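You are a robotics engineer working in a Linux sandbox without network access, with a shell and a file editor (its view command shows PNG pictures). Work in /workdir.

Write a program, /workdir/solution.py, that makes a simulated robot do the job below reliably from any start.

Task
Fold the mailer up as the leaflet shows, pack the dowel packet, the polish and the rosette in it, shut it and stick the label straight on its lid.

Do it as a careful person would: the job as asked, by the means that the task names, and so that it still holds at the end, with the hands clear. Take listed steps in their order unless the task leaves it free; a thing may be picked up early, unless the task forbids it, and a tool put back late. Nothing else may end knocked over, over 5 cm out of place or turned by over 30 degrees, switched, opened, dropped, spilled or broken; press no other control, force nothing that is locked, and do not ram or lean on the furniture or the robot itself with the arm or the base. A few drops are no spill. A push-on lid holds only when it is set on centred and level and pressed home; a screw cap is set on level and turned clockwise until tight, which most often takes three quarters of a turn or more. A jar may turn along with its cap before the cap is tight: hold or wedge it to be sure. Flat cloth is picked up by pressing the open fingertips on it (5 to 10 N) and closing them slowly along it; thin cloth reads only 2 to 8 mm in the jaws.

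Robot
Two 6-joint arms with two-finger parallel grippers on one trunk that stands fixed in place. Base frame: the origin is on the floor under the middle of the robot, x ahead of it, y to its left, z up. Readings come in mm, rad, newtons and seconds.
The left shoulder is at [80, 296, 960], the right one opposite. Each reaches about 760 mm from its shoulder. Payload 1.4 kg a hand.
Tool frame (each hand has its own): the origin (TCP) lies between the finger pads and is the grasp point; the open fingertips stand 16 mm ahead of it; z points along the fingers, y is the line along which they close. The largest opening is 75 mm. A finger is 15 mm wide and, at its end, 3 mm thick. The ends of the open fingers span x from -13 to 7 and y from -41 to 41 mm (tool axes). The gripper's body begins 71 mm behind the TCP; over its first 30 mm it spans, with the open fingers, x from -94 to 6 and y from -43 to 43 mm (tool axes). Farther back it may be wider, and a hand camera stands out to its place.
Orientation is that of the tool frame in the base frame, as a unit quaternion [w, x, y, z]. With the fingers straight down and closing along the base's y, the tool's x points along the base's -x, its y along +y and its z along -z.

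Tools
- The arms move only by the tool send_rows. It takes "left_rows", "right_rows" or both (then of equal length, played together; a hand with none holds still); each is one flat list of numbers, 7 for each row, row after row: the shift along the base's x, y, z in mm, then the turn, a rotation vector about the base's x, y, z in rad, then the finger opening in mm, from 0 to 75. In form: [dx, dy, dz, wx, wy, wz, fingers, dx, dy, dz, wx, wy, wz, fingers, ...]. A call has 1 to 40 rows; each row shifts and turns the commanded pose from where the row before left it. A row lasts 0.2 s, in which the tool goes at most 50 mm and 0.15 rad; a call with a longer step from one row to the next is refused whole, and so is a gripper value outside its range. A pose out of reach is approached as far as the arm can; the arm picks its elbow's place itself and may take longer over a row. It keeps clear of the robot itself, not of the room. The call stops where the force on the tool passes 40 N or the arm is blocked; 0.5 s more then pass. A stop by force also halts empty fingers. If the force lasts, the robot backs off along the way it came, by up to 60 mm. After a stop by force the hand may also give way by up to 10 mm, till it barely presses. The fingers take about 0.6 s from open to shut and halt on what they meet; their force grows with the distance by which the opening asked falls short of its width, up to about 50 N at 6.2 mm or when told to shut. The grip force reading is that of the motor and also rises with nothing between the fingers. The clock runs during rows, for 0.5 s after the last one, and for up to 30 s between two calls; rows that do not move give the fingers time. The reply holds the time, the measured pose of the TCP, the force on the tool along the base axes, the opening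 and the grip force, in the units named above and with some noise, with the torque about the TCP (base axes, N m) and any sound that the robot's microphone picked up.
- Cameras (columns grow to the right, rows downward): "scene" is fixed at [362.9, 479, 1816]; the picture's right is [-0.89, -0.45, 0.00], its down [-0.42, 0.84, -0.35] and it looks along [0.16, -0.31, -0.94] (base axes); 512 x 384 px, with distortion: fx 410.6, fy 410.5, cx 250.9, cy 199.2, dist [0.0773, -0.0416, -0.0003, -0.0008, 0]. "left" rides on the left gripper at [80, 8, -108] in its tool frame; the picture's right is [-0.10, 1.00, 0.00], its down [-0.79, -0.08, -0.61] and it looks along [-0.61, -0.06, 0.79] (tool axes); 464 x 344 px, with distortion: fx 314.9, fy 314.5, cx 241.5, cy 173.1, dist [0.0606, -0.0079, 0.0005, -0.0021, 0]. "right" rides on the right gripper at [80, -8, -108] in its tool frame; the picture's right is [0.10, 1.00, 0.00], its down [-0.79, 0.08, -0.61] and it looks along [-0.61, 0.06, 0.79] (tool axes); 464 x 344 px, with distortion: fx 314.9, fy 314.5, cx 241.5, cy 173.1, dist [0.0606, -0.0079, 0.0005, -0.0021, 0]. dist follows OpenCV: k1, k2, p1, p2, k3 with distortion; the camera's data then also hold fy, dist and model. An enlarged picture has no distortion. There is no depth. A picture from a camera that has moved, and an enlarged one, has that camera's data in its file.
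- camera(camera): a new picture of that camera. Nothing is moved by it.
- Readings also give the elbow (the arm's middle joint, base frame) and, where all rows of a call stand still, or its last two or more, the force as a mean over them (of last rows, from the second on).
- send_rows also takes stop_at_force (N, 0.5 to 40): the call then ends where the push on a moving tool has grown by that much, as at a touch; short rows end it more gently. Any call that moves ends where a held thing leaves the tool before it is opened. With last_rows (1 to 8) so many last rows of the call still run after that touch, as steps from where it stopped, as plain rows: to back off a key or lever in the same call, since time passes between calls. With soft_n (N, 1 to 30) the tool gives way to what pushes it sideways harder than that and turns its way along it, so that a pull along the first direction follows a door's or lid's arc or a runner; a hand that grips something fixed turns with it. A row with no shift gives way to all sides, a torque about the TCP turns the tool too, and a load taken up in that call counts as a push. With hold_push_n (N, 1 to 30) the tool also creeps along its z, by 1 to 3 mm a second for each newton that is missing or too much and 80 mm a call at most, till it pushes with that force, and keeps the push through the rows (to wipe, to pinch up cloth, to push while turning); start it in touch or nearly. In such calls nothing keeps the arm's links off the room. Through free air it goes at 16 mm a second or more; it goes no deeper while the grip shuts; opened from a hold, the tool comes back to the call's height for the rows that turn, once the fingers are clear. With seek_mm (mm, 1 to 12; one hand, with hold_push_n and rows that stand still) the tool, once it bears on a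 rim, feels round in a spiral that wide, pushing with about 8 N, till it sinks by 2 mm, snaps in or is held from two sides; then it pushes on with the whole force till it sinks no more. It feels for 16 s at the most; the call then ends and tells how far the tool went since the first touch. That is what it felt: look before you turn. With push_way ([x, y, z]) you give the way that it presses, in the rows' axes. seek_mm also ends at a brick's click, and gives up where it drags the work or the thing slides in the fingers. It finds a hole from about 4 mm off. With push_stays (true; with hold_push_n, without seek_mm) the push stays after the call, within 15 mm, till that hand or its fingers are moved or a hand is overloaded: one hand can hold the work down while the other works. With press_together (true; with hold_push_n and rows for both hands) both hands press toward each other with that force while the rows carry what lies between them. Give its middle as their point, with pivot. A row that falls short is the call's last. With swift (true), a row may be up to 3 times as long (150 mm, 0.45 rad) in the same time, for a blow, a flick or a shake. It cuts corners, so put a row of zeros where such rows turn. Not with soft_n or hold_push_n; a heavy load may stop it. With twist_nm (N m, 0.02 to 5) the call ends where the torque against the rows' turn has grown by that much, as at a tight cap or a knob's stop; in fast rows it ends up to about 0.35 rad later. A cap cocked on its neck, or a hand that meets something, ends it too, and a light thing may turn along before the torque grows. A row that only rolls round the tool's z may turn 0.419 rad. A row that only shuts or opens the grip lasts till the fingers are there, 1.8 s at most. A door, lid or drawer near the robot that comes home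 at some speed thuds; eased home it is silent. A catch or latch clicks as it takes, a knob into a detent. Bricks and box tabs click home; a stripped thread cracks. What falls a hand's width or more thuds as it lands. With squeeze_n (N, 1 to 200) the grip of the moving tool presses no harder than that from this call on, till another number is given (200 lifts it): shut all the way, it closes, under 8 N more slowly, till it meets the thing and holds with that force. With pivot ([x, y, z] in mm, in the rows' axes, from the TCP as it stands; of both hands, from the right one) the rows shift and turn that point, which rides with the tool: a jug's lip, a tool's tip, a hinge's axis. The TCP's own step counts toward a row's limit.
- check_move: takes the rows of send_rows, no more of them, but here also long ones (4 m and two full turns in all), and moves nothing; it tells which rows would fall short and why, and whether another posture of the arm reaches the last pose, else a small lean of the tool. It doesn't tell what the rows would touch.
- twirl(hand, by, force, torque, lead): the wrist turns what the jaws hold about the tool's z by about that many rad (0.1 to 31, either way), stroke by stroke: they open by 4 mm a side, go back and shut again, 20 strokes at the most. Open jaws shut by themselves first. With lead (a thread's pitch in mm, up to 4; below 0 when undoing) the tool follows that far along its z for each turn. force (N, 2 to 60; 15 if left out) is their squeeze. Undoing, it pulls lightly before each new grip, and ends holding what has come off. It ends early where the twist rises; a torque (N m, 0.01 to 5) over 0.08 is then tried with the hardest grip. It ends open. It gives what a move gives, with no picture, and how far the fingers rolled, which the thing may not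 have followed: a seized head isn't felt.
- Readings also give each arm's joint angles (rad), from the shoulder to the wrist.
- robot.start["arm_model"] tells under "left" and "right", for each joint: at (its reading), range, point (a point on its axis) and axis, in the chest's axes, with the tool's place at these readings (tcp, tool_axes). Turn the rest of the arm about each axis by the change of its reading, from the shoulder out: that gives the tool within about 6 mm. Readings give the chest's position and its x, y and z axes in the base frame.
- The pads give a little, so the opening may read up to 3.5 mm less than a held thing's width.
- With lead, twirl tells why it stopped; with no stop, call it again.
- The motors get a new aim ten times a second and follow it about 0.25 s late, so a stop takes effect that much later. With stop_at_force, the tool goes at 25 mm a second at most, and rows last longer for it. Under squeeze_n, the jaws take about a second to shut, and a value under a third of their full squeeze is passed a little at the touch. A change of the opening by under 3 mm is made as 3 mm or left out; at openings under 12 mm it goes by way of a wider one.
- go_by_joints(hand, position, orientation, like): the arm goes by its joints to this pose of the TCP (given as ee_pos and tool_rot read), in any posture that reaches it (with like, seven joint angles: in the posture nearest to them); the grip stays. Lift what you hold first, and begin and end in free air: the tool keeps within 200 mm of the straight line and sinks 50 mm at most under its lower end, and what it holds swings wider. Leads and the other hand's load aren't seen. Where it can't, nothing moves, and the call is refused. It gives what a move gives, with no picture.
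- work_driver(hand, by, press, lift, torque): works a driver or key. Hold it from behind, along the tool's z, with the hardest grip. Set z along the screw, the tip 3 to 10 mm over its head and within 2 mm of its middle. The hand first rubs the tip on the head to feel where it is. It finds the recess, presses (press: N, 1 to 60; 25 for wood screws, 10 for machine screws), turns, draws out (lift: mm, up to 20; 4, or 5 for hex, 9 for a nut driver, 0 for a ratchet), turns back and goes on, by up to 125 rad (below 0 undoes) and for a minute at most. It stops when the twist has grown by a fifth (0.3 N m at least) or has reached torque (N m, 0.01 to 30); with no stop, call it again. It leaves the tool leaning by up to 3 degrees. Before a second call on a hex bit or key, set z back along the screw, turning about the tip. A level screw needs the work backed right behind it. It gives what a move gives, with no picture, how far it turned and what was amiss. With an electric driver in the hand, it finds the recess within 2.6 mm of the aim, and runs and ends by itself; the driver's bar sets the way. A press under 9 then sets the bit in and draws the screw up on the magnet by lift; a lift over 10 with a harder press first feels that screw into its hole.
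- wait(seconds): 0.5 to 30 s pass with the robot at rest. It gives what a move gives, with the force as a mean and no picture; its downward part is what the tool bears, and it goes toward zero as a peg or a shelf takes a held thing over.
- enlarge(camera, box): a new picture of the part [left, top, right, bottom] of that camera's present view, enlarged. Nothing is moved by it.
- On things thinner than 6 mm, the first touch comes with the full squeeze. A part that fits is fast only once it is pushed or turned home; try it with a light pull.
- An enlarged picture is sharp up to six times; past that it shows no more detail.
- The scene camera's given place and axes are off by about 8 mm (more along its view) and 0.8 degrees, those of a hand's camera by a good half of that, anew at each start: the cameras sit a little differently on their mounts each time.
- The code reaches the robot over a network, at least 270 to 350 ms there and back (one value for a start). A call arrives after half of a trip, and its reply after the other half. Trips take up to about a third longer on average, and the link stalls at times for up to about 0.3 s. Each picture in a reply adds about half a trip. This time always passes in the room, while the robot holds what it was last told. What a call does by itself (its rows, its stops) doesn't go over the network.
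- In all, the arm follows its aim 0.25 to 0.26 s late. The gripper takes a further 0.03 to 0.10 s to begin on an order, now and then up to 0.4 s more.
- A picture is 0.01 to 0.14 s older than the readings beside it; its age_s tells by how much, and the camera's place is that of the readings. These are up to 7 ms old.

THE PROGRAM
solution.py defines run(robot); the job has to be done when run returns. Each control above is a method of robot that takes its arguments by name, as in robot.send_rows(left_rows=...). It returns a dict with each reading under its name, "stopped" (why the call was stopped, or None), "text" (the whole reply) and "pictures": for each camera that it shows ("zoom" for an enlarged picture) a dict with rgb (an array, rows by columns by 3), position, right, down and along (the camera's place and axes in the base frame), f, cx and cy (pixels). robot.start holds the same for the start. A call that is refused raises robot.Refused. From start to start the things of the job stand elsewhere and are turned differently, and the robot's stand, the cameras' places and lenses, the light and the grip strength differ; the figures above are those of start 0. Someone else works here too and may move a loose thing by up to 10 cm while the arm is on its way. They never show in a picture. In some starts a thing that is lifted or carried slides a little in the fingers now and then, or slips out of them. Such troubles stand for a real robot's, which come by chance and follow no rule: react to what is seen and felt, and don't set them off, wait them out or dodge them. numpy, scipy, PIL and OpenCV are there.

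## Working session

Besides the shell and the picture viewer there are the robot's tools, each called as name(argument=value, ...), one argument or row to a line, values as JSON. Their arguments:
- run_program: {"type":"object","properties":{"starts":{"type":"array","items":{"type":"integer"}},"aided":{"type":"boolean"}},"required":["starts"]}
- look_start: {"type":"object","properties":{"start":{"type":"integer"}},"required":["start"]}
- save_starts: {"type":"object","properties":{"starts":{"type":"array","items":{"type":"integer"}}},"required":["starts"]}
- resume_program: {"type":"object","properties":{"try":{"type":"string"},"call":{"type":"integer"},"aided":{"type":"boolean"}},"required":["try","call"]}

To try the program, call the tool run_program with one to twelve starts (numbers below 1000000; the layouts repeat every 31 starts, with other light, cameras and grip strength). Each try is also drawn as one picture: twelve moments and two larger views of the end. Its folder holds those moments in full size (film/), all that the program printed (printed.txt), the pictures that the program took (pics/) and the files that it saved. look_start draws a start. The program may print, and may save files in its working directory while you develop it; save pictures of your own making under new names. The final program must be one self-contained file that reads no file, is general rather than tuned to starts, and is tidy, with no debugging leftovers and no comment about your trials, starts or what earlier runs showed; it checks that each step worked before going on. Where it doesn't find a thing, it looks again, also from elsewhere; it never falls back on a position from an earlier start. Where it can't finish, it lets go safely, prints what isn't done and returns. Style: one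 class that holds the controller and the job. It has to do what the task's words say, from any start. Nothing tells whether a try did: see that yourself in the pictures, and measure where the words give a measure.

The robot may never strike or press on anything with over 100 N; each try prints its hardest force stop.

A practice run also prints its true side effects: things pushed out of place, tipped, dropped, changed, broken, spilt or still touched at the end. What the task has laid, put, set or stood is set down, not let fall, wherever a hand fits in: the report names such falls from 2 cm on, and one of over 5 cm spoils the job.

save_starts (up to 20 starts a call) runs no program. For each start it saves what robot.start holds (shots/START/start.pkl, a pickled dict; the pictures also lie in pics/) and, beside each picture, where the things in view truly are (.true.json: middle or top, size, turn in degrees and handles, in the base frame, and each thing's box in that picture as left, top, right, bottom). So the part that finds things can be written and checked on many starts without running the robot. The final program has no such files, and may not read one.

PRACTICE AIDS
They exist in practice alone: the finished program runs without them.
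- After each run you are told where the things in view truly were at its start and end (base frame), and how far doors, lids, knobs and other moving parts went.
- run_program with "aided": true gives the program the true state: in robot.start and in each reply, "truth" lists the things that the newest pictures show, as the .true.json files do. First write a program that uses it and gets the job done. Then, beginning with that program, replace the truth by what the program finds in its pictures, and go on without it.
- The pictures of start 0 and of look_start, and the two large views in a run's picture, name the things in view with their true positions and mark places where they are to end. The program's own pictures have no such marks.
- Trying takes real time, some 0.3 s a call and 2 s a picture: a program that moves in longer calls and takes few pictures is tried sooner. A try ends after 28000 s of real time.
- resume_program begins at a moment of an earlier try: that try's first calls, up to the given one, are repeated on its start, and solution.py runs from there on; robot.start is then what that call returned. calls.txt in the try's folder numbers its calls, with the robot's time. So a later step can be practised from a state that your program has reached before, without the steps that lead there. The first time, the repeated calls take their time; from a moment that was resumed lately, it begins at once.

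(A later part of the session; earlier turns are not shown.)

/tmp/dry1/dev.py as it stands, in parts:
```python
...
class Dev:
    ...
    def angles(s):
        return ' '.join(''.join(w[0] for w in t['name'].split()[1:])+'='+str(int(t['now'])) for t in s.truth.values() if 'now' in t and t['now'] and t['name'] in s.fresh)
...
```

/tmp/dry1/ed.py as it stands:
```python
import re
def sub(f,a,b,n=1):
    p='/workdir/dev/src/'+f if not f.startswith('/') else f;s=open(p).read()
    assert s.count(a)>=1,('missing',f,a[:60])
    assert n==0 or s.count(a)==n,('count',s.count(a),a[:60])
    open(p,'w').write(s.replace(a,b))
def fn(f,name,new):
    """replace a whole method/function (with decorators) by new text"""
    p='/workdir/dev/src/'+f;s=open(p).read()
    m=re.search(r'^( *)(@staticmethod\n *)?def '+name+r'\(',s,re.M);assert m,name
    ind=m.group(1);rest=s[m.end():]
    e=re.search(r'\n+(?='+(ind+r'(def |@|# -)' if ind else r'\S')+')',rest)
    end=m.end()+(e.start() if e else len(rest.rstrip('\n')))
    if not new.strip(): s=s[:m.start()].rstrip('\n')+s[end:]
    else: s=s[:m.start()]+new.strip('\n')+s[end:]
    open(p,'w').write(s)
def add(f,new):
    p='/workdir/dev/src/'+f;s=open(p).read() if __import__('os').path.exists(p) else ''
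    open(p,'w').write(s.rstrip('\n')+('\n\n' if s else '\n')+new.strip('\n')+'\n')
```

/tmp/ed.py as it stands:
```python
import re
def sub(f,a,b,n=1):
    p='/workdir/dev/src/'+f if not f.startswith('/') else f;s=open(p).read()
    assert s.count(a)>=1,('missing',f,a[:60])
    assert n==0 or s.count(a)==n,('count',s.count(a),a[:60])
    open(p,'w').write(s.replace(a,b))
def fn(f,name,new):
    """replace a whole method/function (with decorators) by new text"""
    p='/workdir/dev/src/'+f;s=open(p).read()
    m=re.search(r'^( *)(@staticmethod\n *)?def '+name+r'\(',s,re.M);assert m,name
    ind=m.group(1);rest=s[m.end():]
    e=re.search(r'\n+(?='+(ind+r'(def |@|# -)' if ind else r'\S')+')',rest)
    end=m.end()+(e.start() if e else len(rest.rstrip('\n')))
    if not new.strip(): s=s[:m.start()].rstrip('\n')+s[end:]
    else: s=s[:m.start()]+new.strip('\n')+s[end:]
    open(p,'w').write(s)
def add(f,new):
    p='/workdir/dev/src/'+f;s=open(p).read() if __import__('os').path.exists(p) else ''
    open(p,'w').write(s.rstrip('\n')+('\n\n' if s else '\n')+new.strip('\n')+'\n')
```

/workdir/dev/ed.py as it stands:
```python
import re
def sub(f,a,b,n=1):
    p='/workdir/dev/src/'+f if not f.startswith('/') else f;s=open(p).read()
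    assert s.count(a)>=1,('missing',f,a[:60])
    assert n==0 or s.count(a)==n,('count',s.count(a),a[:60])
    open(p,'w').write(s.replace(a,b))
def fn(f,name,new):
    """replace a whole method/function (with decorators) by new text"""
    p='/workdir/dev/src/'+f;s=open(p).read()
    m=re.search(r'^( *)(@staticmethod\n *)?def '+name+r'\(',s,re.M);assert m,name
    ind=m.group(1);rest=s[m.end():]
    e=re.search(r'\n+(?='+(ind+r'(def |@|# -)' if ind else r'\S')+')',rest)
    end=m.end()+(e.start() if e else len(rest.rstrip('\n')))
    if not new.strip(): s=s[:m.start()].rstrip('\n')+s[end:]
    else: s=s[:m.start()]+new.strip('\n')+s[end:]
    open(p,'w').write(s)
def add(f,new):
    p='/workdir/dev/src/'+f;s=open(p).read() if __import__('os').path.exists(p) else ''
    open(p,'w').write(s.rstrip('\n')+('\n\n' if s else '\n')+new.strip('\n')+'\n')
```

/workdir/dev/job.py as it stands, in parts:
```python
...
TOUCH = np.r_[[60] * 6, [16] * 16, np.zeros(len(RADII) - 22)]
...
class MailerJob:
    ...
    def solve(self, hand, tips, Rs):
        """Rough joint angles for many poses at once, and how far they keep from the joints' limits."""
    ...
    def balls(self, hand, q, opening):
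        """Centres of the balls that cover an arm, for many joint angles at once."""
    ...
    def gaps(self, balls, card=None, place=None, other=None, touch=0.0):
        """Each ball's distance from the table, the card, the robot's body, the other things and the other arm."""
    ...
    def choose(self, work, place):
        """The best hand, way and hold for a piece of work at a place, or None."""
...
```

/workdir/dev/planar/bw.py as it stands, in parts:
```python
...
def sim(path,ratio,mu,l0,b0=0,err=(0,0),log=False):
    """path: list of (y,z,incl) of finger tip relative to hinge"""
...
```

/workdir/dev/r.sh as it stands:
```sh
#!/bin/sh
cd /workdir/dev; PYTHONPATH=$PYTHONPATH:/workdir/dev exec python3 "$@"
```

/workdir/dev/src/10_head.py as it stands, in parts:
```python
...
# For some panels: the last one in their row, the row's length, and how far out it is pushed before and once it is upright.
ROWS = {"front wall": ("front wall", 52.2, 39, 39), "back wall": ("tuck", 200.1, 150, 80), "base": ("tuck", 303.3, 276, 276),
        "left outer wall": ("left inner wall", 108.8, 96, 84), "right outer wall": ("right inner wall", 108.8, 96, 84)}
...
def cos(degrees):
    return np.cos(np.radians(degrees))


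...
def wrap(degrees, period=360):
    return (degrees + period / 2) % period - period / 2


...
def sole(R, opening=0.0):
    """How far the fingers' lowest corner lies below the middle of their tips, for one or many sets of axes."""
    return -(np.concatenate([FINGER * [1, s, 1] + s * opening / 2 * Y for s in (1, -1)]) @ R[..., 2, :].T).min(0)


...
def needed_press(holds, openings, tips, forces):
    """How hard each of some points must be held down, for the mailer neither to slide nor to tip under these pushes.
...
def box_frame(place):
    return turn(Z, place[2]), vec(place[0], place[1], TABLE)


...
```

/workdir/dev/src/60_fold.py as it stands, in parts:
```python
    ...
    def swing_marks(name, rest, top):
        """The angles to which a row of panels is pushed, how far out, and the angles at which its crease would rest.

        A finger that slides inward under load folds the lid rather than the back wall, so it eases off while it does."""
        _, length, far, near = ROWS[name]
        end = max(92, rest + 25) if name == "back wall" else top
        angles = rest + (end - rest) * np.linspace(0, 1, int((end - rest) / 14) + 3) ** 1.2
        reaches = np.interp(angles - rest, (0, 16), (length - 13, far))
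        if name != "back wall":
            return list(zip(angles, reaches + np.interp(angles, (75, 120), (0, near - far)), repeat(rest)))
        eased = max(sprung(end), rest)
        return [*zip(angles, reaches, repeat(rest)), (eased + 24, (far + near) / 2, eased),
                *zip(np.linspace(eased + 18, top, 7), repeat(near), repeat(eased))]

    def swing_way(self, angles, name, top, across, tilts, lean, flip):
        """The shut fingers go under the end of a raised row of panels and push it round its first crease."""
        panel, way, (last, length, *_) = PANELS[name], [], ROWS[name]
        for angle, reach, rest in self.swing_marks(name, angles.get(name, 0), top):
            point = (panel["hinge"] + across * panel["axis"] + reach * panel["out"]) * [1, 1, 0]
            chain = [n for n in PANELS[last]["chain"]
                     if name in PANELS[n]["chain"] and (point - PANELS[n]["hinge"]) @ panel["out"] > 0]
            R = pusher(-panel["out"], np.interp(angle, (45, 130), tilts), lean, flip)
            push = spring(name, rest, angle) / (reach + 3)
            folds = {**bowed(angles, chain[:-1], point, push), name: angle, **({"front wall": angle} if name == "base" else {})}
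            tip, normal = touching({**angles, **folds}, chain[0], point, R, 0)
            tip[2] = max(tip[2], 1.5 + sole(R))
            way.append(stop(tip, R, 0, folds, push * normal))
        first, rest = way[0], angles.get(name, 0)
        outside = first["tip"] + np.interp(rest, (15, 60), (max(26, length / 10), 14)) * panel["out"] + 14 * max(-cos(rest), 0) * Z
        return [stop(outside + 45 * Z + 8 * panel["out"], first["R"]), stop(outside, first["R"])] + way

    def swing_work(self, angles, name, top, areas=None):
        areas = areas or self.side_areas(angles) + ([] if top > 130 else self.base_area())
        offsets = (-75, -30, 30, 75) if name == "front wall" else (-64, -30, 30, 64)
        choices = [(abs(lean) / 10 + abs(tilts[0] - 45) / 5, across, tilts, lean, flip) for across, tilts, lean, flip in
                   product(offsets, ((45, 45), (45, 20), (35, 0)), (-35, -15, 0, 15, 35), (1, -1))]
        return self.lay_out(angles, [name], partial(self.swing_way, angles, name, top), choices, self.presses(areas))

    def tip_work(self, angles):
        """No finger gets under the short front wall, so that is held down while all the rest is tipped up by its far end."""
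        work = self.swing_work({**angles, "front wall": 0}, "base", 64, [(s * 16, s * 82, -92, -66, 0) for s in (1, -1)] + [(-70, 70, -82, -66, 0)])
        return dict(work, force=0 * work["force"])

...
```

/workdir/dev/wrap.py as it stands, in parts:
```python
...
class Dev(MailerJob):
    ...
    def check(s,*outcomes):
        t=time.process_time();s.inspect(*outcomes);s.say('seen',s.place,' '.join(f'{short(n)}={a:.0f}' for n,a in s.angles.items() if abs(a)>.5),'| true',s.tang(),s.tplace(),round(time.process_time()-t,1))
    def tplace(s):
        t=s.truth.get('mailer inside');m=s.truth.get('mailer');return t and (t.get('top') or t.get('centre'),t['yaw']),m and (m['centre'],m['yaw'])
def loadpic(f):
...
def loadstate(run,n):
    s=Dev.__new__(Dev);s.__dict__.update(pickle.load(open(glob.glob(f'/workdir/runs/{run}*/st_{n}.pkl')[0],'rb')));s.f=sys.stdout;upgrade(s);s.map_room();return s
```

```bash
cd /workdir/dev; sed -n 1,175p src/50_plan.py
```

```text
    # ---------------------------------------------------------------- planning

    def lay_out(self, angles, creases, script, choices, *holds):
        """All ways to work on some creases, one for each (drawback, settings), and all holds for the other hand.

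        Ways in which the fingers come near card that these creases do not carry count as worse."""
        ways = [script(*settings) for _, *settings in choices]
        cards = [card_points({**angles, **s["folds"]}) for s in ways[0]]
        work = {key: np.array([[s[key] for s in way] for way in ways], float) for key in ("tip", "R", "opening", "force")}
        gap, carried = np.full(len(ways), 7.0), np.any([RIDES[name] for name in creases], 0)[SOURCE]
        for i, card in enumerate(cards):
            card = cKDTree(card[~carried & (card[:, 2] > 2 * CARD)])
            gap = np.minimum(gap, finger_gap(card, *(work[key][:, i] for key in ("tip", "R", "opening"))))
        cost = [choice[0] for choice in choices] + (7 - gap) ** 2
        return dict(work, settings=choices, ways=ways, cards=[cKDTree(card) for card in cards], hands=dict.fromkeys(SIDES, True),
                    cost=cost - max(cost.min() - 5, 0), holds=holds and self.clear_of(holds, cards), unheld=0, weight=1, gap=gap)

    @staticmethod
    def presses(areas, height=CARD, count=12000):
        """Ways to press on one of some areas, each given by its x and y limits and its drawback; and their level."""
        rng = np.random.default_rng(1)
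        opening = rng.choice((0.0, 36.0, 62.0), count)
        angles = rng.uniform((0, -58, -180), (360, 58, 180), (count, 3))
        angles[opening > 0, 2] = 0
        Rs = Rotation.from_euler("ZYZ", angles, degrees=True).as_matrix() @ DOWN
        area, half = np.array(areas, float)[rng.integers(len(areas), size=count)], np.abs(Rs[:, :2, 1].T * opening / 2).T
        low, high = np.sort(area[:, :4].reshape(-1, 2, 2)).transpose(2, 0, 1) + [half, -half]
        tips = np.c_[low + rng.random((count, 2)) * (high - low), height + sole(Rs)]
        holds = dict(tip=np.stack([tips, tips + 10 * Z - 35 * Rs[..., 2]], 1), R=np.stack([Rs, Rs], 1),
                     opening=np.c_[opening, opening], cost=np.abs(angles[:, 1]) / 15 + area[:, 4] + 2 * (opening == 0),
                     pressed=np.ones(count))
        return {key: value[(high >= low).all(1)] for key, value in holds.items()}, height + 6

    @staticmethod
    def clamps(sides=(), front=False, lid=None):
        """Ways to hold finished walls, or a lid with this frame by an edge, between the jaws; and their level."""
        if lid:
            found = [(lid[0] @ vec(s * 66, y, CARD / 2) + lid[1], -85 * R[:, 2], R, abs(slope - 35) / 10 + (165 - y) / 10)
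                     for s, y, slope, flip in product((1, -1), (145, 155, 165), range(15, 60, 10), (1, -1))
                     for R in [lid[0] @ tool_axes(vec(-s * cos(slope), -sin(slope), 0), flip * Z)] if R[2, 0] > 0 or y < 150]
        else:
            spots = [(vec(SIDES[side] * 89.7, y, 42), X) for side, y in product(sides, range(-30, 13, 6))]
            spots += [(vec(s * x, -51.6, 42), Y) for x in range(22, 65, 7) for s in (1, -1) if front]
            found = [(tip + up * Z, (28 - up) * Z - 40 * R[:, 2] * [1, 1, 0] if front else 25 * (Z - R[:, 2]), R,
                      abs(lean) / 20 + (up if front else 5))
                     for (tip, across), up, lean, flip in product(spots, (0, 4) if front else (0,), range(-60, 61, 5), (1, -1))
                     for R in [pusher(across, 0, lean, flip)]]
        tips, backs, Rs, costs = (np.array(part) for part in zip(*found))
        return dict(tip=np.stack([tips, tips + backs], 1), R=np.stack([Rs, Rs], 1), opening=np.full((len(tips), 2), CLAMP),
                    cost=costs, pressed=0 * costs), 300 if lid else 60

    @staticmethod
    def props(count=12000):
        """Ways to stand the shut fingers against the back wall, so that they nudge the mailer ahead; and their level."""
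        x, z, *angles = np.random.default_rng(1).uniform((-45, 30, -60, -65, -180), (45, 48, 10, 65, 180), (count, 5)).T
        Rs = Rotation.from_euler("XYZ", np.transpose(angles), degrees=True).as_matrix() @ DOWN
        corner = sole(turn(X, 90) @ Rs)
        tips = np.c_[x, 50 + corner, z]
        return dict(tip=np.stack([tips, tips + 14 * Y - 35 * Rs[..., 2]], 1), R=np.stack([Rs, Rs], 1),
                    opening=np.zeros((count, 2)), cost=np.abs(x) / 8 + corner / 4, pressed=np.zeros(count)), 58

    @staticmethod
    def clear_of(kinds, cards):
        """Those of some kinds of holds that keep clear of the card as it moves, and of all of it above their level."""
        swept, clear = cKDTree(np.unique(np.concatenate(cards).round(), axis=0)), []
        moving = [card[np.abs(card - cards[0]).max(1) > 1] for card in cards]
        for holds, level in kinds:
            local = HAND[:, :3] + np.multiply.outer(holds["opening"][:, 0] / 2, HAND[:, 3])[..., None] * Y
            balls = holds["tip"][:, :, None] + (local @ holds["R"][:, 0].transpose(0, 2, 1))[:, None]
            gap = swept.query(balls, distance_upper_bound=80)[0] - CARD / 2 + TOUCH[:len(HAND)] - HAND[:, 4]
            avoided = cKDTree(np.concatenate(moving + [cards[0][cards[0][:, 2] > level]]))
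            fingers = avoided.query(balls[:, :, :22], distance_upper_bound=40)[0] - HAND[:22, 4]
            k = np.flatnonzero((gap.min((1, 2)) > 4) & (fingers.min((1, 2)) > 5))[:1400]
            if holds["opening"][0, 0] == CLAMP:
                k = k[finger_gap(cKDTree(cards[0]), holds["tip"][k, 0], holds["R"][k, 0], CLAMP) > 5]
            clear.append({key: value[k] for key, value in holds.items()})
        holds = {key: np.concatenate([holds[key] for holds in clear]) for key in clear[0]}
        return dict(holds, foot=holds["tip"][:, 0], cards=[swept, swept])

    def footing(self, options, M, origin):
        """How far inside the table's edge each option bears on the table."""
        if "foot" not in options:
            return np.full(M.shape[:-2] + (len(options["tip"]),), np.inf)
        return origin[..., :1] + M[..., 0, :] @ options["foot"].T - self.edge - 8

    def rate(self, hand, options, place, allowed=True):
        """The options that this hand can do at a place: their numbers, their room to spare and the arm's balls."""
        M, origin = box_frame(place)
        q, slack = self.solve(hand, origin + options["tip"] @ M.T, M @ options["R"])
        footing = self.footing(options, M, origin)
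        k = np.flatnonzero((slack.min(1) > 0.07) & (footing > 3) & allowed)
        balls, spare = self.balls(hand, q[k], options["opening"][k]), np.minimum(80 * slack[k].min(1), footing[k])
        for i, card in enumerate(options["cards"]):
            spare = np.minimum(spare, self.gaps(balls[:, i], card, place, touch=TOUCH).min(1))
        return k[spare > 3], spare[spare > 3], balls[spare > 3]

    def choose(self, work, place):
        """The best hand, way and hold for a piece of work at a place, or None."""
        holds, best, (M, origin) = work["holds"], dict(score=-np.inf), box_frame(place)
        for hand, allowed in work["hands"].items():
            k, spare, balls = self.rate(hand, work, place, allowed)
            if len(k) and holds:
                j, free, others = self.rate(OTHER[hand], holds, place)
                if not len(j):
                    continue
                first = np.argsort(holds["cost"][j] - np.minimum(free, 15))[:300]
                j, free, others = j[first], free[first], others[first]
                q = self.solve(OTHER[hand], origin + holds["tip"][j, 0] @ M.T, M @ holds["R"][j, 0])[0]
                give, hardest = self.pressing(OTHER[hand], q)
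            merits = np.minimum(spare, 15) - work["cost"][k]
            for i in np.argsort(-merits)[:12]:
                plan = dict(settings=work["settings"][k[i]], hand=hand, way=work["ways"][k[i]], score=merits[i])
                if merits[i] <= best["score"]:
                    break
                if not holds:
                    best = plan
                    continue
                path = balls[i, work["unheld"]:]
                apart = np.minimum(gaps_between(others[:, 0], path).min(1) - 6, free)
                pressed = holds["pressed"][j]
                press = pressed * needed_press(holds["tip"][j, 0], holds["opening"][j, 0], work["tip"][k[i]], work["force"][k[i]])
                force = pressed * np.minimum(np.clip(1.7 * press, 15, 22), hardest)
                scores = merits[i] + np.minimum(apart, 15) - 15 - holds["cost"][j] - np.maximum(press - 0.55 * force, 0)
                scores[(apart < 3) | (press > 1.1 * force)] = -np.inf
                for n in np.argsort(-scores)[:8]:
                    if scores[n] <= best["score"]:
                        break
                    hold = [stop(tip, holds["R"][j[n], 0], holds["opening"][j[n], 0]) for tip in holds["tip"][j[n]]]
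                    # The robot keeps the arms clear of itself as they are commanded, not as they stand.
                    sunk = self.balls(OTHER[hand], q[n] + force[n] * give[n], 0.0)
                    if np.minimum(self.clearance(sunk) - RADII, gaps_between(sunk, path))[22:UPPER_ARM].min() > 0:
                        best = dict(plan, hold=hold, press=force[n], score=scores[n])
        return best if "way" in best else None

    def pressing(self, hand, q):
        """For many postures: how far the joints give for each newton that the tips press down, and the most they can press."""
        tips = self.balls(hand, q[:, None] + 1e-3 * np.eye(7, 6), 0.0)[:, :, 0]
        J = 1e3 * (tips[:, :6] - tips[:, 6:])
        give = -J[..., 2] / STIFFNESS
        return give, (MOST_LAG - 24) / np.linalg.norm((give[..., None] * J).sum(1), axis=1)

    def handles(self):
        """Grips by which the mailer can be slid: a wall between the jaws, a finger in a slot or, once it is shut, a push."""
        angles, front = self.angles, self.angles["front wall"]
        if angles["lid"] + angles["back wall"] > 165:
            return [stop(22 * Z - push * (100.2, 58.6, 0), pusher(cross(push, Z), tilt, lean, flip), 60, force=push)
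                    for push, (tilt, lean, flip) in
                    product((X, -X, Y, -Y), ((0, 0, 1), (25, 0, 1), (-25, 0, 1), (0, 40, 1), (0, 40, -1)))]
        tilts = [0] * int(front > 60) + [90 - front] * int(35 < front < 70)
        fronts = [stop(placed(angles, "front wall", vec(x, -95, CARD / 2)) + 8 * R[:, 2], R, CLAMP)
                  for tilt, flip, (x, lean) in product(tilts, (-1, 1), ((-30, 0), (30, 25), (-30, -25), (30, 45), (-30, -45)))
                  for R in [pusher(Y, tilt, lean, flip)]]
        slope = sum(angles[name] for name in ("back wall", "lid", "tuck"))
        tucks = [stop(placed(angles, "tuck", vec(-lean / 2, 236, CARD / 2)), pusher(Y, slope - 90, lean, flip), 48)
                 for lean, flip in product((0, 30, -30, 55, -55), (-1, 1))
                 if 55 < slope < 135 and not any(locked(angles, side) for side in SIDES)]
        sides = [stop(vec(s * 89.7, y, z), pusher(X, 0, lean, flip), CLAMP) for (y, z, lean, flip), (side, s) in
                 product(((-14, 40, 40, -1), (-27, 40, 25, -1), (-12, 46, 25, 1), (0, 46, 30, 1)), SIDES.items())
                 if locked(angles, side)]
        slots = [stop((s * np.mean(SLOT[:2]) * X + flip * 31 * R[:, 1]) * [1, 1, 0] + sole(R, 60) * Z, R, 60, force=-(1.5 + way / 2) * Z)
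                 for (way, tilt), flip, (side, s) in product(((-1, 9), (-1, 22), (1, 20)), (-1, 1), SIDES.items())
                 for R in [pusher(way * s * X, tilt, 0, flip)] if not locked(angles, side)]
        card = card_points(pushed_back(angles))
        raised = cKDTree(np.r_[card[card[:, 2] > 2 * CARD], [1e3 * Z]])
        return [grip for grip in fronts + sides + tucks + slots
                if (raised.query(grip["tip"] + HAND[22:, :3] @ grip["R"].T)[0] > HAND[22:, 4] + 6).all()
                and finger_gap(raised, grip["tip"], grip["R"], grip["opening"]) > 5]

    def routes(self):
        """All places to which the mailer can be slid, what that costs, and a function that gives the legs there."""
        axes = [self.place[i] + step * np.arange(np.floor((low - self.place[i]) / step), (high - self.place[i]) / step + 1)
                for i, (low, high, step) in enumerate([(self.edge - 20, 580, 15), (-130, 440, 15)])]
        axes.append(self.place[2] + 7.5 * np.arange(48))
        cells = np.stack(np.meshgrid(*axes, indexing="ij"), -1)
```

```bash
cd /workdir/dev; cat > /tmp/a.py <<'E'
from wrap import *
for r,n in((36,139),(54,141),(59,133),(74,128),(53,112)):
    s=loadstate(f'100_start{r}',n);w=s.swing_work(s.angles,'back wall',158);p=s.choose(w,s.place)
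    if not p: print(r,None);continue
    i=w['settings'].index(p['settings']);h=p['hand'];M,o=box_frame(s.place)
    q,sl=s.solve(h,o+w['tip'][i]@M.T,M@w['R'][i]);b=s.balls(h,q,w['opening'][i])
    print(r,round(p['score']),p['settings'],'cost',w['cost'][i],'slack',(80*sl).round().tolist(),'gaps',[round(s.gaps(b[j][None],c,s.place,touch=TOUCH).min()) for j,c in enumerate(w['cards'])])
    print('  need',needed_press(p['hold'][0]['tip'][None],np.array([p['hold'][0]['opening']]),w['tip'][i],w['force'][i]),p['press'],p['hold'][0]['tip'].round())
E
./r.sh /tmp/a.py
```

```text
36 -2 (1.5, -30, (45, 45), -15, -1) cost 1.5 slack [41.0, 52.0, 58.0, 57.0, 58.0, 56.0, 56.0, 58.0, 59.0, 59.0, 60.0, 59.0, 58.0, 59.0, 59.0, 60.0, 60.0, 61.0, 61.0] gaps [28, 12, 18, 15, 4, 9, 18, 25, 30, 35, 39, 20, 6, 31, 38, 40, 38, 34, 27]
  need [10.6750993] 18.147668803107713 [-176.  -15.    4.]
54 1 (0.0, -30, (45, 45), 0, -1) cost 0.0 slack [14.0, 25.0, 32.0, 33.0, 38.0, 38.0, 39.0, 43.0, 49.0, 57.0, 59.0, 58.0, 58.0, 58.0, 59.0, 59.0, 60.0, 60.0, 60.0] gaps [44, 31, 25, 12, 8, 14, 21, 27, 33, 39, 42, 33, 20, 37, 42, 44, 42, 37, 31]
  need [8.79049795] 13.774390306960642 [-176.   -1.    7.]
59 None
74 -6 (1.5, -64, (45, 45), 15, -1) cost 1.5 slack [7.0, 20.0, 31.0, 35.0, 43.0, 44.0, 46.0, 52.0, 58.0, 59.0, 60.0, 58.0, 58.0, 58.0, 59.0, 60.0, 61.0, 61.0, 62.0] gaps [82, 39, 27, 14, 9, 15, 22, 29, 35, 41, 44, 35, 24, 39, 44, 46, 43, 38, 31]
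  need [6.68860526] 11.361125614310193 [-130.  -15.    6.]
53 2 (0.0, 30, (45, 45), 0, 1) cost 0.0 slack [55.0, 56.0, 62.0, 68.0, 76.0, 74.0, 71.0, 69.0, 66.0, 63.0, 45.0, 66.0, 67.0, 65.0, 64.0, 60.0, 52.0, 44.0, 38.0] gaps [57, 26, 24, 12, 8, 14, 21, 27, 34, 39, 43, 34, 23, 37, 42, 44, 41, 36, 30]
  need [11.06168692] 18.804867762983893 [176.  18.   6.]
```

```bash
cd /workdir/dev; cat > /tmp/p1.py <<'E'
from ed import *
sub('10_head.py','200.1, 150, 80','200.1, 154, 80')
sub('60_fold.py','(0, 16), (length - 13, far)','(0, 24), (length - 13, far)')
sub('60_fold.py','''        outside = first["tip"] + np.interp(rest, (15, 60), (max(26, length / 10), 14)) * panel["out"] + 14 * max(-cos(rest), 0) * Z
''','''        outside = first["tip"] + np.interp(rest, (15, 60), (max(26, length / 10), 14)) * panel["out"] + 14 * max(-cos(rest), 0) * Z
        outside[2] = max(outside[2] - 10 * (length > 150), 1.5 + sole(first["R"]))
''')
E
python3 /tmp/p1.py; sh build.sh; cat > /tmp/a.py <<'E'
import sys;sys.path.insert(0,'/workdir/dev/planar')
import bw
from wrap import *
for r,n in((36,139),(37,150),(51,164),(53,112),(54,141),(59,133),(61,133),(65,153),(71,173),(74,128)):
    s=loadstate(f'100_start{r}',n);w=s.swing_work(s.angles,'back wall',158);p=s.choose(w,s.place)
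    print(r,p and (round(p['score']),p['settings']))
    if r in(36,54):
        way=[(x['tip'][1]-51.6,x['tip'][2],45) for x in p['way'][1:]]
        print([[(ra,bw.sim(way,ra,mu,15,b0=s.angles['back wall'],err=e)) for ra in(.74,.78,.82,.86,.9)] for mu,e in((.5,(0,0)),(.5,(3,4)))])
for r,n in((36,112),(54,117),(66,151),(74,104)):
    s=loadstate(f'100_start{r}',n);p=s.choose(s.tip_work(s.angles),s.place);print(p and p['score'])
E
./r.sh /tmp/a.py
```

```text
36 (0, (1.5, -30, (45, 45), -15, -1))
[[(0.74, (71, 126)), (0.78, (138, 62)), (0.82, (144, 51)), (0.86, (147, 47)), (0.9, (148, 45))], [(0.74, (60, 133)), (0.78, (127, 69)), (0.82, (133, 58)), (0.86, (139, 49)), (0.9, (142, 46))]]
37 (5, (0.0, -64, (45, 45), 0, -1))
51 (5, (0.0, 64, (45, 45), 0, 1))
53 (7, (0.0, 64, (45, 45), 0, 1))
54 (5, (0.0, -30, (45, 45), 0, -1))
[[(0.74, (131, 70)), (0.78, (145, 52)), (0.82, (148, 45)), (0.86, (150, 42)), (0.9, (151, 40))], [(0.74, (120, 79)), (0.78, (133, 61)), (0.82, (139, 49)), (0.86, (143, 44)), (0.9, (146, 41))]]
59 None
61 (3, (0.0, -64, (45, 45), 0, -1))
65 (4, (0.0, -30, (45, 45), 0, -1))
71 (4, (0.0, -64, (45, 45), 0, -1))
74 (-4, (1.5, -64, (45, 45), 15, -1))
13.94947496197803
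12.812205669225872
14.101004996541734
10.073803679565948
```

```bash
cd /workdir/dev; python3 - <<'E'
from ed import *
sub('/workdir/dev/wrap.py',"round(time.process_time()-t,1))\n","""round(time.process_time()-t,1))
        if s.truth.get('mailer lid',{}).get('now',0)>65 and not s.packed: raise TimeoutError('lid overbent')
""")
E
rm -f dead/*; rm -rf src_101; cp -r src src_101; ./r.sh /tmp/a.py | tail -1
```

```text
10.073803679565948
```

run_program(
  starts=[36,37,51,53,54,59,61,65,66,69,71,74],
  aided=true,
)

```text
start 36: the program ran to its end; ended at 1315 s after 381 calls; force stops 0; side effects: none; picture: runs/101_start36/film.png
truly, at the start (base frame, mm): mailer middle [376.0, 270.0, 741.0], turned 148.0 degrees; dowel packet middle [448.0, -356.0, 750.0], turned -155.0 degrees; mailer inside top [374.0, 267.0, 743.0], turned 148.0 degrees; polish middle [374.0, -182.0, 749.0], turned -64.0 degrees; rosette middle [472.0, -220.0, 749.0], turned -156.0 degrees; label middle [546.0, -169.0, 815.0], turned -84.0 degrees; mailer lid middle [295.0, 139.0, 741.0], turned to -0.0 degrees (shut 90.0, open 0.0); mailer tuck flap middle [257.0, 77.0, 741.0], turned to -0.0 degrees (shut 90.0, open 0.0); mailer left lid wing middle [380.0, 85.0, 741.0], turned to 0.0 degrees (shut 90.0, open 0.0); mailer back wall middle [335.0, 204.0, 741.0], turned to -0.0 degrees (shut 90.0, open 0.0); mailer left back ear middle [431.0, 146.0, 741.0], turned to 0.0 degrees (shut 90.0, open 0.0); mailer right lid wing middle [208.0, 191.0, 741.0], turned to 0.0 degrees (shut 90.0, open 0.0); mailer right back ear middle [240.0, 264.0, 741.0], turned to 0.0 degrees (shut 90.0, open 0.0); mailer left outer wall middle [478.0, 207.0, 741.0], turned to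 -0.0 degrees (shut 90.0, open 0.0); mailer left wall top middle [504.0, 191.0, 741.0], turned to -0.0 degrees (shut 90.0, open 0.0); mailer right outer wall middle [274.0, 333.0, 741.0], turned to -0.0 degrees (shut 90.0, open 0.0)
truly, at the end (base frame, mm): mailer middle [407.0, 155.0, 741.0], turned 56.0 degrees; dowel packet middle [448.0, -356.0, 750.0], turned -155.0 degrees; mailer inside top [404.0, 157.0, 743.0], turned 56.0 degrees; polish middle [374.0, -182.0, 749.0], turned -64.0 degrees; rosette middle [472.0, -220.0, 749.0], turned -156.0 degrees; label middle [546.0, -169.0, 815.0], turned -84.0 degrees; mailer front wall middle [452.0, 125.0, 768.0], turned to 84.3 degrees (shut 90.0, open 0.0); mailer left front ear middle [391.0, 30.0, 766.0], turned to -6.3 degrees (shut 90.0, open 0.0); mailer left outer wall middle [340.0, 55.0, 742.0], turned to 0.3 degrees (shut 90.0, open 0.0); mailer back wall middle [360.0, 186.0, 768.0], turned to 79.2 degrees (shut 90.0, open 0.0); mailer lid middle [363.0, 184.0, 843.0], turned to 20.5 degrees (shut 90.0, open 0.0); mailer left lid wing middle [307.0, 100.0, 843.0], turned to -0.0 degrees (shut 90.0, open 0.0); mailer left wall top middle [324.0, 30.0, 742.0], turned to 0.8 degrees (shut 90.0, open 0.0); mailer left back ear middle [297.0, 94.0, 766.0], turned to -3.7 degrees (shut 90.0, open 0.0); mailer right front ear middle [516.0, 216.0, 766.0], turned to -6.3 degrees (shut 90.0, open 0.0); mailer tuck flap middle [373.0, 178.0, 915.0], turned to -0.2 degrees (shut 90.0, open 0.0)
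truly, parts that move: mailer lid turns from 90 (shut) to 0 (open) degrees: -0 at the start, -0 to 41.5 on the way, 20.5 at the end; mailer tuck flap turns from 90 (shut) to 0 (open) degrees: -0 at the start, -0.3 to 4.6 on the way, -0.2 at the end; mailer left lid wing turns from 90 (shut) to 0 (open) degrees: 0 at the start, 0 to 0 on the way, -0 at the end; mailer back wall turns from 90 (shut) to 0 (open) degrees: -0 at the start, -0 to 143.5 on the way, 79.2 at the end; mailer left back ear turns from 90 (shut) to 0 (open) degrees: 0 at the start, -15.9 to 0 on the way, -3.7 at the end; mailer right lid wing turns from 90 (shut) to 0 (open) degrees: 0 at the start, 0 to 0 on the way, -0 at the end; mailer right back ear turns from 90 (shut) to 0 (open) degrees: 0 at the start, -15.9 to 0 on the way, -3.7 at the end; mailer left outer wall turns from 90 (shut) to 0 (open) degrees: -0 at the start, -0 to 0.9 on the way, 0.3 at the end

start 37: the program ran to its end; ended at 1028 s after 218 calls; force stops 0; side effects: none; picture: runs/101_start37/film.png
truly, at the start (base frame, mm): mailer middle [479.0, 314.0, 741.0], turned -74.0 degrees; dowel packet middle [600.0, -232.0, 750.0], turned 17.0 degrees; mailer inside top [483.0, 315.0, 743.0], turned -74.0 degrees; polish middle [555.0, -124.0, 749.0], turned -49.0 degrees; rosette middle [458.0, -257.0, 749.0], turned -39.0 degrees; label middle [646.0, -66.0, 815.0], turned -76.0 degrees; mailer right front ear middle [438.0, 185.0, 741.0], turned to -0.0 degrees (shut 90.0, open 0.0); mailer front wall middle [405.0, 292.0, 741.0], turned to 0.0 degrees (shut 90.0, open 0.0); mailer right outer wall middle [513.0, 199.0, 741.0], turned to -0.0 degrees (shut 90.0, open 0.0); mailer right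 wall top middle [522.0, 170.0, 741.0], turned to -0.0 degrees (shut 90.0, open 0.0); mailer right inner wall middle [530.0, 143.0, 741.0], turned to 0.0 degrees (shut 90.0, open 0.0); mailer left front ear middle [374.0, 400.0, 741.0], turned to -0.0 degrees (shut 90.0, open 0.0); mailer right back ear middle [585.0, 228.0, 741.0], turned to 0.0 degrees (shut 90.0, open 0.0); mailer back wall middle [554.0, 336.0, 741.0], turned to -0.0 degrees (shut 90.0, open 0.0); mailer left outer wall middle [445.0, 429.0, 741.0], turned to -0.0 degrees (shut 90.0, open 0.0); mailer left wall top middle [437.0, 458.0, 741.0], turned to -0.0 degrees (shut 90.0, open 0.0)
truly, at the end (base frame, mm): mailer middle [493.0, 196.0, 742.0], turned 12.0 degrees; dowel packet middle [600.0, -232.0, 750.0], turned 17.0 degrees; polish middle [555.0, -124.0, 749.0], turned -49.0 degrees; rosette middle [458.0, -257.0, 749.0], turned -39.0 degrees; label middle [646.0, -66.0, 815.0], turned -76.0 degrees; mailer left lid wing middle [386.0, 217.0, 842.0], turned to -0.0 degrees (shut 90.0, open 0.0); mailer left back ear middle [372.0, 227.0, 766.0], turned to -0.6 degrees (shut 90.0, open 0.0)
truly, parts that move: mailer right front ear turns from 90 (shut) to 0 (open) degrees: -0 at the start, -0 to -0 on the way, -0 at the end; mailer front wall turns from 90 (shut) to 0 (open) degrees: 0 at the start, 0 to 144.1 on the way, 83.2 at the end; mailer right outer wall turns from 90 (shut) to 0 (open) degrees: -0 at the start, -0 to 1 on the way, 0.8 at the end; mailer right wall top turns from 90 (shut) to 0 (open) degrees: -0 at the start, -0 to -0 on the way, -0 at the end; mailer right inner wall turns from 90 (shut) to 0 (open) degrees: 0 at the start, 0 to 0 on the way, -0 at the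 end; mailer left front ear turns from 90 (shut) to 0 (open) degrees: -0 at the start, -16 to 0.1 on the way, -3.5 at the end; mailer right back ear turns from 90 (shut) to 0 (open) degrees: 0 at the start, 0 to 0 on the way, 0 at the end; mailer back wall turns from 90 (shut) to 0 (open) degrees: -0 at the start, -0 to 140.2 on the way, 81.8 at the end

start 51: the program ran to its end; ended at 997 s after 298 calls; force stops 0; side effects: none; picture: runs/101_start51/film.png
truly, at the start (base frame, mm): mailer middle [453.0, 93.0, 741.0], turned -108.0 degrees; dowel packet middle [427.0, -198.0, 750.0], turned 113.0 degrees; mailer inside top [456.0, 92.0, 743.0], turned -108.0 degrees; polish middle [323.0, -365.0, 749.0], turned -75.0 degrees; rosette middle [418.0, -281.0, 749.0], turned 3.0 degrees; label middle [587.0, -159.0, 815.0], turned -59.0 degrees; mailer right front ear middle [346.0, 10.0, 741.0], turned to -0.0 degrees (shut 90.0, open 0.0); mailer front wall middle [378.0, 117.0, 741.0], turned to 0.0 degrees (shut 90.0, open 0.0); mailer right outer wall middle [416.0, -21.0, 741.0], turned to -0.0 degrees (shut 90.0, open 0.0); mailer right wall top middle [407.0, -49.0, 741.0], turned to -0.0 degrees (shut 90.0, open 0.0); mailer right inner wall middle [398.0, -77.0, 741.0], turned to 0.0 degrees (shut 90.0, open 0.0); mailer left front ear middle [413.0, 224.0, 741.0], turned to -0.0 degrees (shut 90.0, open 0.0); mailer right back ear middle [492.0, -37.0, 741.0], turned to 0.0 degrees (shut 90.0, open 0.0); mailer back wall middle [527.0, 70.0, 741.0], turned to -0.0 degrees (shut 90.0, open 0.0); mailer left outer wall middle [489.0, 208.0, 741.0], turned to -0.0 degrees (shut 90.0, open 0.0); label feeder middle [624.0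, -137.0, 777.0], turned -59.0 degrees
truly, at the end (base frame, mm): mailer middle [466.0, 160.0, 742.0], turned 172.0 degrees; dowel packet middle [427.0, -198.0, 750.0], turned 113.0 degrees; mailer inside top [465.0, 156.0, 743.0], turned 172.0 degrees; label middle [587.0, -159.0, 815.0], turned -59.0 degrees; mailer tuck flap middle [446.0, 12.0, 860.0], turned to 0.0 degrees (shut 90.0, open 0.0); mailer lid middle [449.0, 38.0, 793.0], turned to 63.1 degrees (shut 90.0, open 0.0); mailer right lid wing middle [349.0, 51.0, 793.0], turned to -1.2 degrees (shut 90.0, open 0.0); mailer left lid wing middle [549.0, 24.0, 793.0], turned to -1.2 degrees (shut 90.0, open 0.0); mailer back wall middle [455.0, 82.0, 744.0], turned to 5.2 degrees (shut 90.0, open 0.0); mailer right back ear middle [344.0, 99.0, 744.0], turned to 0.0 degrees (shut 90.0, open 0.0); mailer left back ear middle [567.0, 69.0, 744.0], turned to 0.1 degrees (shut 90.0, open 0.0); label feeder middle [624.0, -137.0, 777.0], turned -59.0 degrees; mailer right outer wall middle [347.0, 176.0, 742.0], turned to -0.0 degrees (shut 90.0, open 0.0); mailer right wall top middle [317.0, 180.0, 742.0], turned to 0.4 degrees (shut 90.0, open 0.0); mailer right inner wall middle [289.0, 184.0, 742.0], turned to 0.1 degrees (shut 90.0, open 0.0); mailer left outer wall middle [585.0, 143.0, 742.0], turned to 0.2 degrees (shut 90.0, open 0.0)
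truly, parts that move: mailer right front ear turns from 90 (shut) to 0 (open) degrees: -0 at the start, -0 to -0 on the way, -0 at the end; mailer front wall turns from 90 (shut) to 0 (open) degrees: 0 at the start, 0 to 44.1 on the way, 16.4 at the end; mailer right outer wall turns from 90 (shut) to 0 (open) degrees: -0 at the start, -0.8 to 0.4 on the way, -0 at the end; mailer right wall top turns from 90 (shut) to 0 (open) degrees: -0 at the start, -0.2 to 0.4 on the way, 0.4 at the end; mailer right inner wall turns from 90 (shut) to 0 (open) degrees: 0 at the start, 0 to 0.5 on the way, 0.1 at the end; mailer left front ear turns from 90 (shut) to 0 (open) degrees: -0 at the start, -0 to 0.1 on the way, 0.1 at the end; mailer right back ear turns from 90 (shut) to 0 (open) degrees: 0 at the start, 0 to 0 on the way, 0 at the end; mailer back wall turns from 90 (shut) to 0 (open) degrees: -0 at the start, -0 to 29.1 on the way, 5.2 at the end

start 53: the program ran to its end; ended at 899 s after 275 calls; force stops 0; side effects: none; picture: runs/101_start53/film.png
truly, at the start (base frame, mm): mailer middle [505.0, 170.0, 741.0], turned 159.0 degrees; dowel packet middle [417.0, -260.0, 750.0], turned 87.0 degrees; mailer inside top [503.0, 166.0, 743.0], turned 159.0 degrees; polish middle [374.0, -143.0, 749.0], turned 79.0 degrees; rosette middle [642.0, -25.0, 749.0], turned 0.0 degrees; label middle [562.0, -177.0, 815.0], turned -99.0 degrees; mailer right back ear middle [372.0, 139.0, 741.0], turned to 0.0 degrees (shut 90.0, open 0.0); mailer right lid wing middle [354.0, 62.0, 741.0], turned to 0.0 degrees (shut 90.0, open 0.0); mailer right inner wall middle [338.0, 235.0, 741.0], turned to 0.0 degrees (shut 90.0, open 0.0); mailer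 right wall top middle [365.0, 224.0, 741.0], turned to -0.0 degrees (shut 90.0, open 0.0); mailer right outer wall middle [393.0, 213.0, 741.0], turned to -0.0 degrees (shut 90.0, open 0.0); mailer tuck flap middle [423.0, -42.0, 741.0], turned to -0.0 degrees (shut 90.0, open 0.0); mailer back wall middle [477.0, 97.0, 741.0], turned to -0.0 degrees (shut 90.0, open 0.0); mailer lid middle [449.0, 26.0, 741.0], turned to -0.0 degrees (shut 90.0, open 0.0); mailer right front ear middle [428.0, 282.0, 741.0], turned to -0.0 degrees (shut 90.0, open 0.0); mailer front wall middle [533.0, 243.0, 741.0], turned to 0.0 degrees (shut 90.0, open 0.0)
truly, at the end (base frame, mm): mailer middle [505.0, 172.0, 742.0], turned 158.0 degrees; dowel packet middle [417.0, -260.0, 750.0], turned 87.0 degrees; mailer inside top [504.0, 169.0, 743.0], turned 158.0 degrees; polish middle [374.0, -143.0, 749.0], turned 79.0 degrees; rosette middle [642.0, -25.0, 749.0], turned 0.0 degrees; label middle [562.0, -177.0, 815.0], turned -99.0 degrees; mailer tuck flap middle [445.0, 21.0, 853.0], turned to -0.1 degrees (shut 90.0, open 0.0); mailer lid middle [458.0, 53.0, 789.0], turned to 57.7 degrees (shut 90.0, open 0.0); mailer right lid wing middle [364.0, 90.0, 790.0], turned to -0.1 degrees (shut 90.0, open 0.0); mailer left lid wing middle [551.0, 15.0, 789.0], turned to -0.1 degrees (shut 90.0, open 0.0); mailer back wall middle [476.0, 100.0, 743.0], turned to 3.8 degrees (shut 90.0, open 0.0); mailer right back ear middle [373.0, 143.0, 743.0], turned to 0.0 degrees (shut 90.0, open 0.0); mailer left back ear middle [581.0, 60.0, 743.0], turned to 0.0 degrees (shut 90.0, open 0.0); mailer right outer wall middle [394.0, 217.0, 742.0], turned to 0.0 degrees (shut 90.0, open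 0.0); label feeder middle [605.0, -183.0, 777.0], turned -99.0 degrees; mailer right wall top middle [366.0, 228.0, 742.0], turned to -0.2 degrees (shut 90.0, open 0.0)
truly, parts that move: mailer right back ear turns from 90 (shut) to 0 (open) degrees: 0 at the start, 0 to 0 on the way, 0 at the end; mailer right lid wing turns from 90 (shut) to 0 (open) degrees: 0 at the start, -0.1 to 0 on the way, -0.1 at the end; mailer right inner wall turns from 90 (shut) to 0 (open) degrees: 0 at the start, 0 to 0.7 on the way, 0.2 at the end; mailer right wall top turns from 90 (shut) to 0 (open) degrees: -0 at the start, -0.3 to 0.3 on the way, -0.2 at the end; mailer right outer wall turns from 90 (shut) to 0 (open) degrees: -0 at the start, -0.6 to 0.3 on the way, 0 at the end; mailer tuck flap turns from 90 (shut) to 0 (open) degrees: -0 at the start, -0.4 to 4.7 on the way, -0.1 at the end; mailer back wall turns from 90 (shut) to 0 (open) degrees: -0 at the start, -0.1 to 22 on the way, 3.8 at the end; mailer lid turns from 90 (shut) to 0 (open) degrees: -0 at the start, -0.6 to 132.5 on the way, 57.7 at the end

start 54: the program ran to its end; ended at 1263 s after 401 calls; force stops 0; side effects: none; picture: runs/101_start54/film.png
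truly, at the start (base frame, mm): mailer middle [414.0, 219.0, 741.0], turned -105.0 degrees; dowel packet middle [478.0, -183.0, 750.0], turned -29.0 degrees; mailer inside top [418.0, 218.0, 743.0], turned -105.0 degrees; polish middle [430.0, -56.0, 749.0], turned 54.0 degrees; rosette middle [337.0, -178.0, 749.0], turned 22.0 degrees; label middle [542.0, -36.0, 815.0], turned -106.0 degrees; mailer right front ear middle [311.0, 130.0, 741.0], turned to -0.0 degrees (shut 90.0, open 0.0); mailer right outer wall middle [383.0, 103.0, 741.0], turned to -0.0 degrees (shut 90.0, open 0.0); mailer front wall middle [339.0, 239.0, 741.0], turned to 0.0 degrees (shut 90.0, open 0.0); mailer right wall top middle [375.0, 74.0, 741.0], turned to -0.0 degrees (shut 90.0, open 0.0); mailer right inner wall middle [367.0, 46.0, 741.0], turned to 0.0 degrees (shut 90.0, open 0.0); mailer right back ear middle [459.0, 91.0, 741.0], turned to 0.0 degrees (shut 90.0, open 0.0); mailer back wall middle [489.0, 199.0, 741.0], turned to -0.0 degrees (shut 90.0, open 0.0); mailer left front ear middle [369.0, 347.0, 741.0], turned to -0.0 degrees (shut 90.0, open 0.0); mailer left outer wall middle [445.0, 335.0, 741.0], turned to -0.0 degrees (shut 90.0, open 0.0); mailer right lid wing middle [537.0, 81.0, 741.0], turned to 0.0 degrees (shut 90.0, open 0.0)
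truly, at the end (base frame, mm): mailer middle [483.0, 162.0, 742.0], turned 11.0 degrees; dowel packet middle [478.0, -183.0, 750.0], turned -29.0 degrees; polish middle [430.0, -56.0, 749.0], turned 54.0 degrees; rosette middle [337.0, -178.0, 749.0], turned 22.0 degrees; label middle [542.0, -36.0, 815.0], turned -106.0 degrees; mailer tuck flap middle [480.0, 180.0, 910.0], turned to 0.3 degrees (shut 90.0, open 0.0); mailer lid middle [475.0, 203.0, 841.0], turned to 25.6 degrees (shut 90.0, open 0.0); mailer left lid wing middle [376.0, 183.0, 842.0], turned to -0.0 degrees (shut 90.0, open 0.0); mailer right lid wing middle [574.0, 223.0, 842.0], turned to -0.0 degrees (shut 90.0, open 0.0); mailer back wall middle [472.0, 216.0, 768.0], turned to 83.1 degrees (shut 90.0, open 0.0); mailer front wall middle [498.0, 88.0, 752.0], turned to 22.8 degrees (shut 90.0, open 0.0); mailer left back ear middle [362.0, 194.0, 766.0], turned to -0.9 degrees (shut 90.0, open 0.0); mailer right back ear middle [582.0, 238.0, 766.0], turned to -0.9 degrees (shut 90.0, open 0.0); mailer left front ear middle [388.0, 67.0, 751.0], turned to 0.0 degrees (shut 90.0, open 0.0); mailer left outer wall middle [366.0, 139.0, 742.0], turned to 0.0 degrees (shut 90.0, open 0.0); mailer right front ear middle [608.0, 111.0, 751.0], turned to -0.0 degrees (shut 90.0, open 0.0)
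truly, parts that move: mailer right front ear turns from 90 (shut) to 0 (open) degrees: -0 at the start, -0 to -0 on the way, -0 at the end; mailer right outer wall turns from 90 (shut) to 0 (open) degrees: -0 at the start, -0 to 1.8 on the way, 0 at the end; mailer front wall turns from 90 (shut) to 0 (open) degrees: 0 at the start, 0 to 57.7 on the way, 22.8 at the end; mailer right wall top turns from 90 (shut) to 0 (open) degrees: -0 at the start, -0 to -0 on the way, -0 at the end; mailer right inner wall turns from 90 (shut) to 0 (open) degrees: 0 at the start, 0 to 0 on the way, 0 at the end; mailer right back ear turns from 90 (shut) to 0 (open) degrees: 0 at the start, -0.9 to 0 on the way, -0.9 at the end; mailer back wall turns from 90 (shut) to 0 (open) degrees: -0 at the start, -0 to 141.9 on the way, 83.1 at the end; mailer left front ear turns from 90 (shut) to 0 (open) degrees: -0 at the start, -0 to 0.1 on the way, 0 at the end

start 59: the program ran to its end; ended at 705 s after 150 calls; force stops 0; side effects: none; picture: runs/101_start59/film.png
truly, at the start (base frame, mm): mailer middle [395.0, 268.0, 741.0], turned -82.0 degrees; dowel packet middle [395.0, -216.0, 750.0], turned -124.0 degrees; mailer inside top [399.0, 268.0, 743.0], turned -82.0 degrees; polish middle [432.0, -56.0, 749.0], turned -132.0 degrees; rosette middle [511.0, 61.0, 749.0], turned -125.0 degrees; label middle [633.0, 67.0, 815.0], turned -63.0 degrees; mailer front wall middle [318.0, 257.0, 741.0], turned to 0.0 degrees (shut 90.0, open 0.0); mailer left front ear middle [304.0, 369.0, 741.0], turned to -0.0 degrees (shut 90.0, open 0.0); mailer right front ear middle [334.0, 146.0, 741.0], turned to -0.0 degrees (shut 90.0, open 0.0); mailer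 right inner wall middle [419.0, 91.0, 741.0], turned to 0.0 degrees (shut 90.0, open 0.0); mailer left outer wall middle [378.0, 387.0, 741.0], turned to -0.0 degrees (shut 90.0, open 0.0); mailer right outer wall middle [411.0, 149.0, 741.0], turned to -0.0 degrees (shut 90.0, open 0.0); mailer right wall top middle [415.0, 119.0, 741.0], turned to -0.0 degrees (shut 90.0, open 0.0); mailer back wall middle [472.0, 278.0, 741.0], turned to -0.0 degrees (shut 90.0, open 0.0); mailer left wall top middle [374.0, 416.0, 741.0], turned to -0.0 degrees (shut 90.0, open 0.0); mailer left inner wall middle [371.0, 445.0, 741.0], turned to 0.0 degrees (shut 90.0, open 0.0)
truly, at the end (base frame, mm): mailer middle [364.0, 280.0, 746.0], turned -173.0 degrees; dowel packet middle [395.0, -216.0, 750.0], turned -124.0 degrees; mailer inside top [365.0, 276.0, 748.0], turned -173.0 degrees; polish middle [432.0, -56.0, 749.0], turned -132.0 degrees; rosette middle [511.0, 61.0, 749.0], turned -125.0 degrees; label middle [633.0, 67.0, 815.0], turned -63.0 degrees; mailer right front ear middle [243.0, 341.0, 754.0], turned to -0.0 degrees (shut 90.0, open 0.0); mailer front wall middle [354.0, 357.0, 754.0], turned to 0.0 degrees (shut 90.0, open 0.0); mailer right wall top middle [215.0, 261.0, 746.0], turned to 0.0 degrees (shut 90.0, open 0.0); mailer right outer wall middle [245.0, 265.0, 746.0], turned to -0.2 degrees (shut 90.0, open 0.0); mailer right inner wall middle [187.0, 257.0, 746.0], turned to 0.0 degrees (shut 90.0, open 0.0); mailer left front ear middle [465.0, 370.0, 754.0], turned to 0.0 degrees (shut 90.0, open 0.0); hinge packet middle [505.0, 685.0, 749.0], turned -98.0 degrees; glide packet middle [550.0, 590.0, 750.0], turned -86.0 degrees; mailer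 right back ear middle [263.0, 190.0, 744.0], turned to 0.0 degrees (shut 90.0, open 0.0)
truly, parts that move: mailer front wall turns from 90 (shut) to 0 (open) degrees: 0 at the start, 0 to 0 on the way, 0 at the end; mailer left front ear turns from 90 (shut) to 0 (open) degrees: -0 at the start, -0 to -0 on the way, 0 at the end; mailer right front ear turns from 90 (shut) to 0 (open) degrees: -0 at the start, -0 to -0 on the way, -0 at the end; mailer right inner wall turns from 90 (shut) to 0 (open) degrees: 0 at the start, 0 to 0 on the way, 0 at the end; mailer left outer wall turns from 90 (shut) to 0 (open) degrees: -0 at the start, -0 to 0.1 on the way, 0.1 at the end; mailer right outer wall turns from 90 (shut) to 0 (open) degrees: -0 at the start, -0.2 to -0 on the way, -0.2 at the end; mailer right wall top turns from 90 (shut) to 0 (open) degrees: -0 at the start, -0 to -0 on the way, 0 at the end; mailer back wall turns from 90 (shut) to 0 (open) degrees: -0 at the start, -0 to 36.3 on the way, 11.1 at the end

start 61: the program ran to its end; ended at 1153 s after 353 calls; force stops 0; side effects: none; picture: runs/101_start61/film.png
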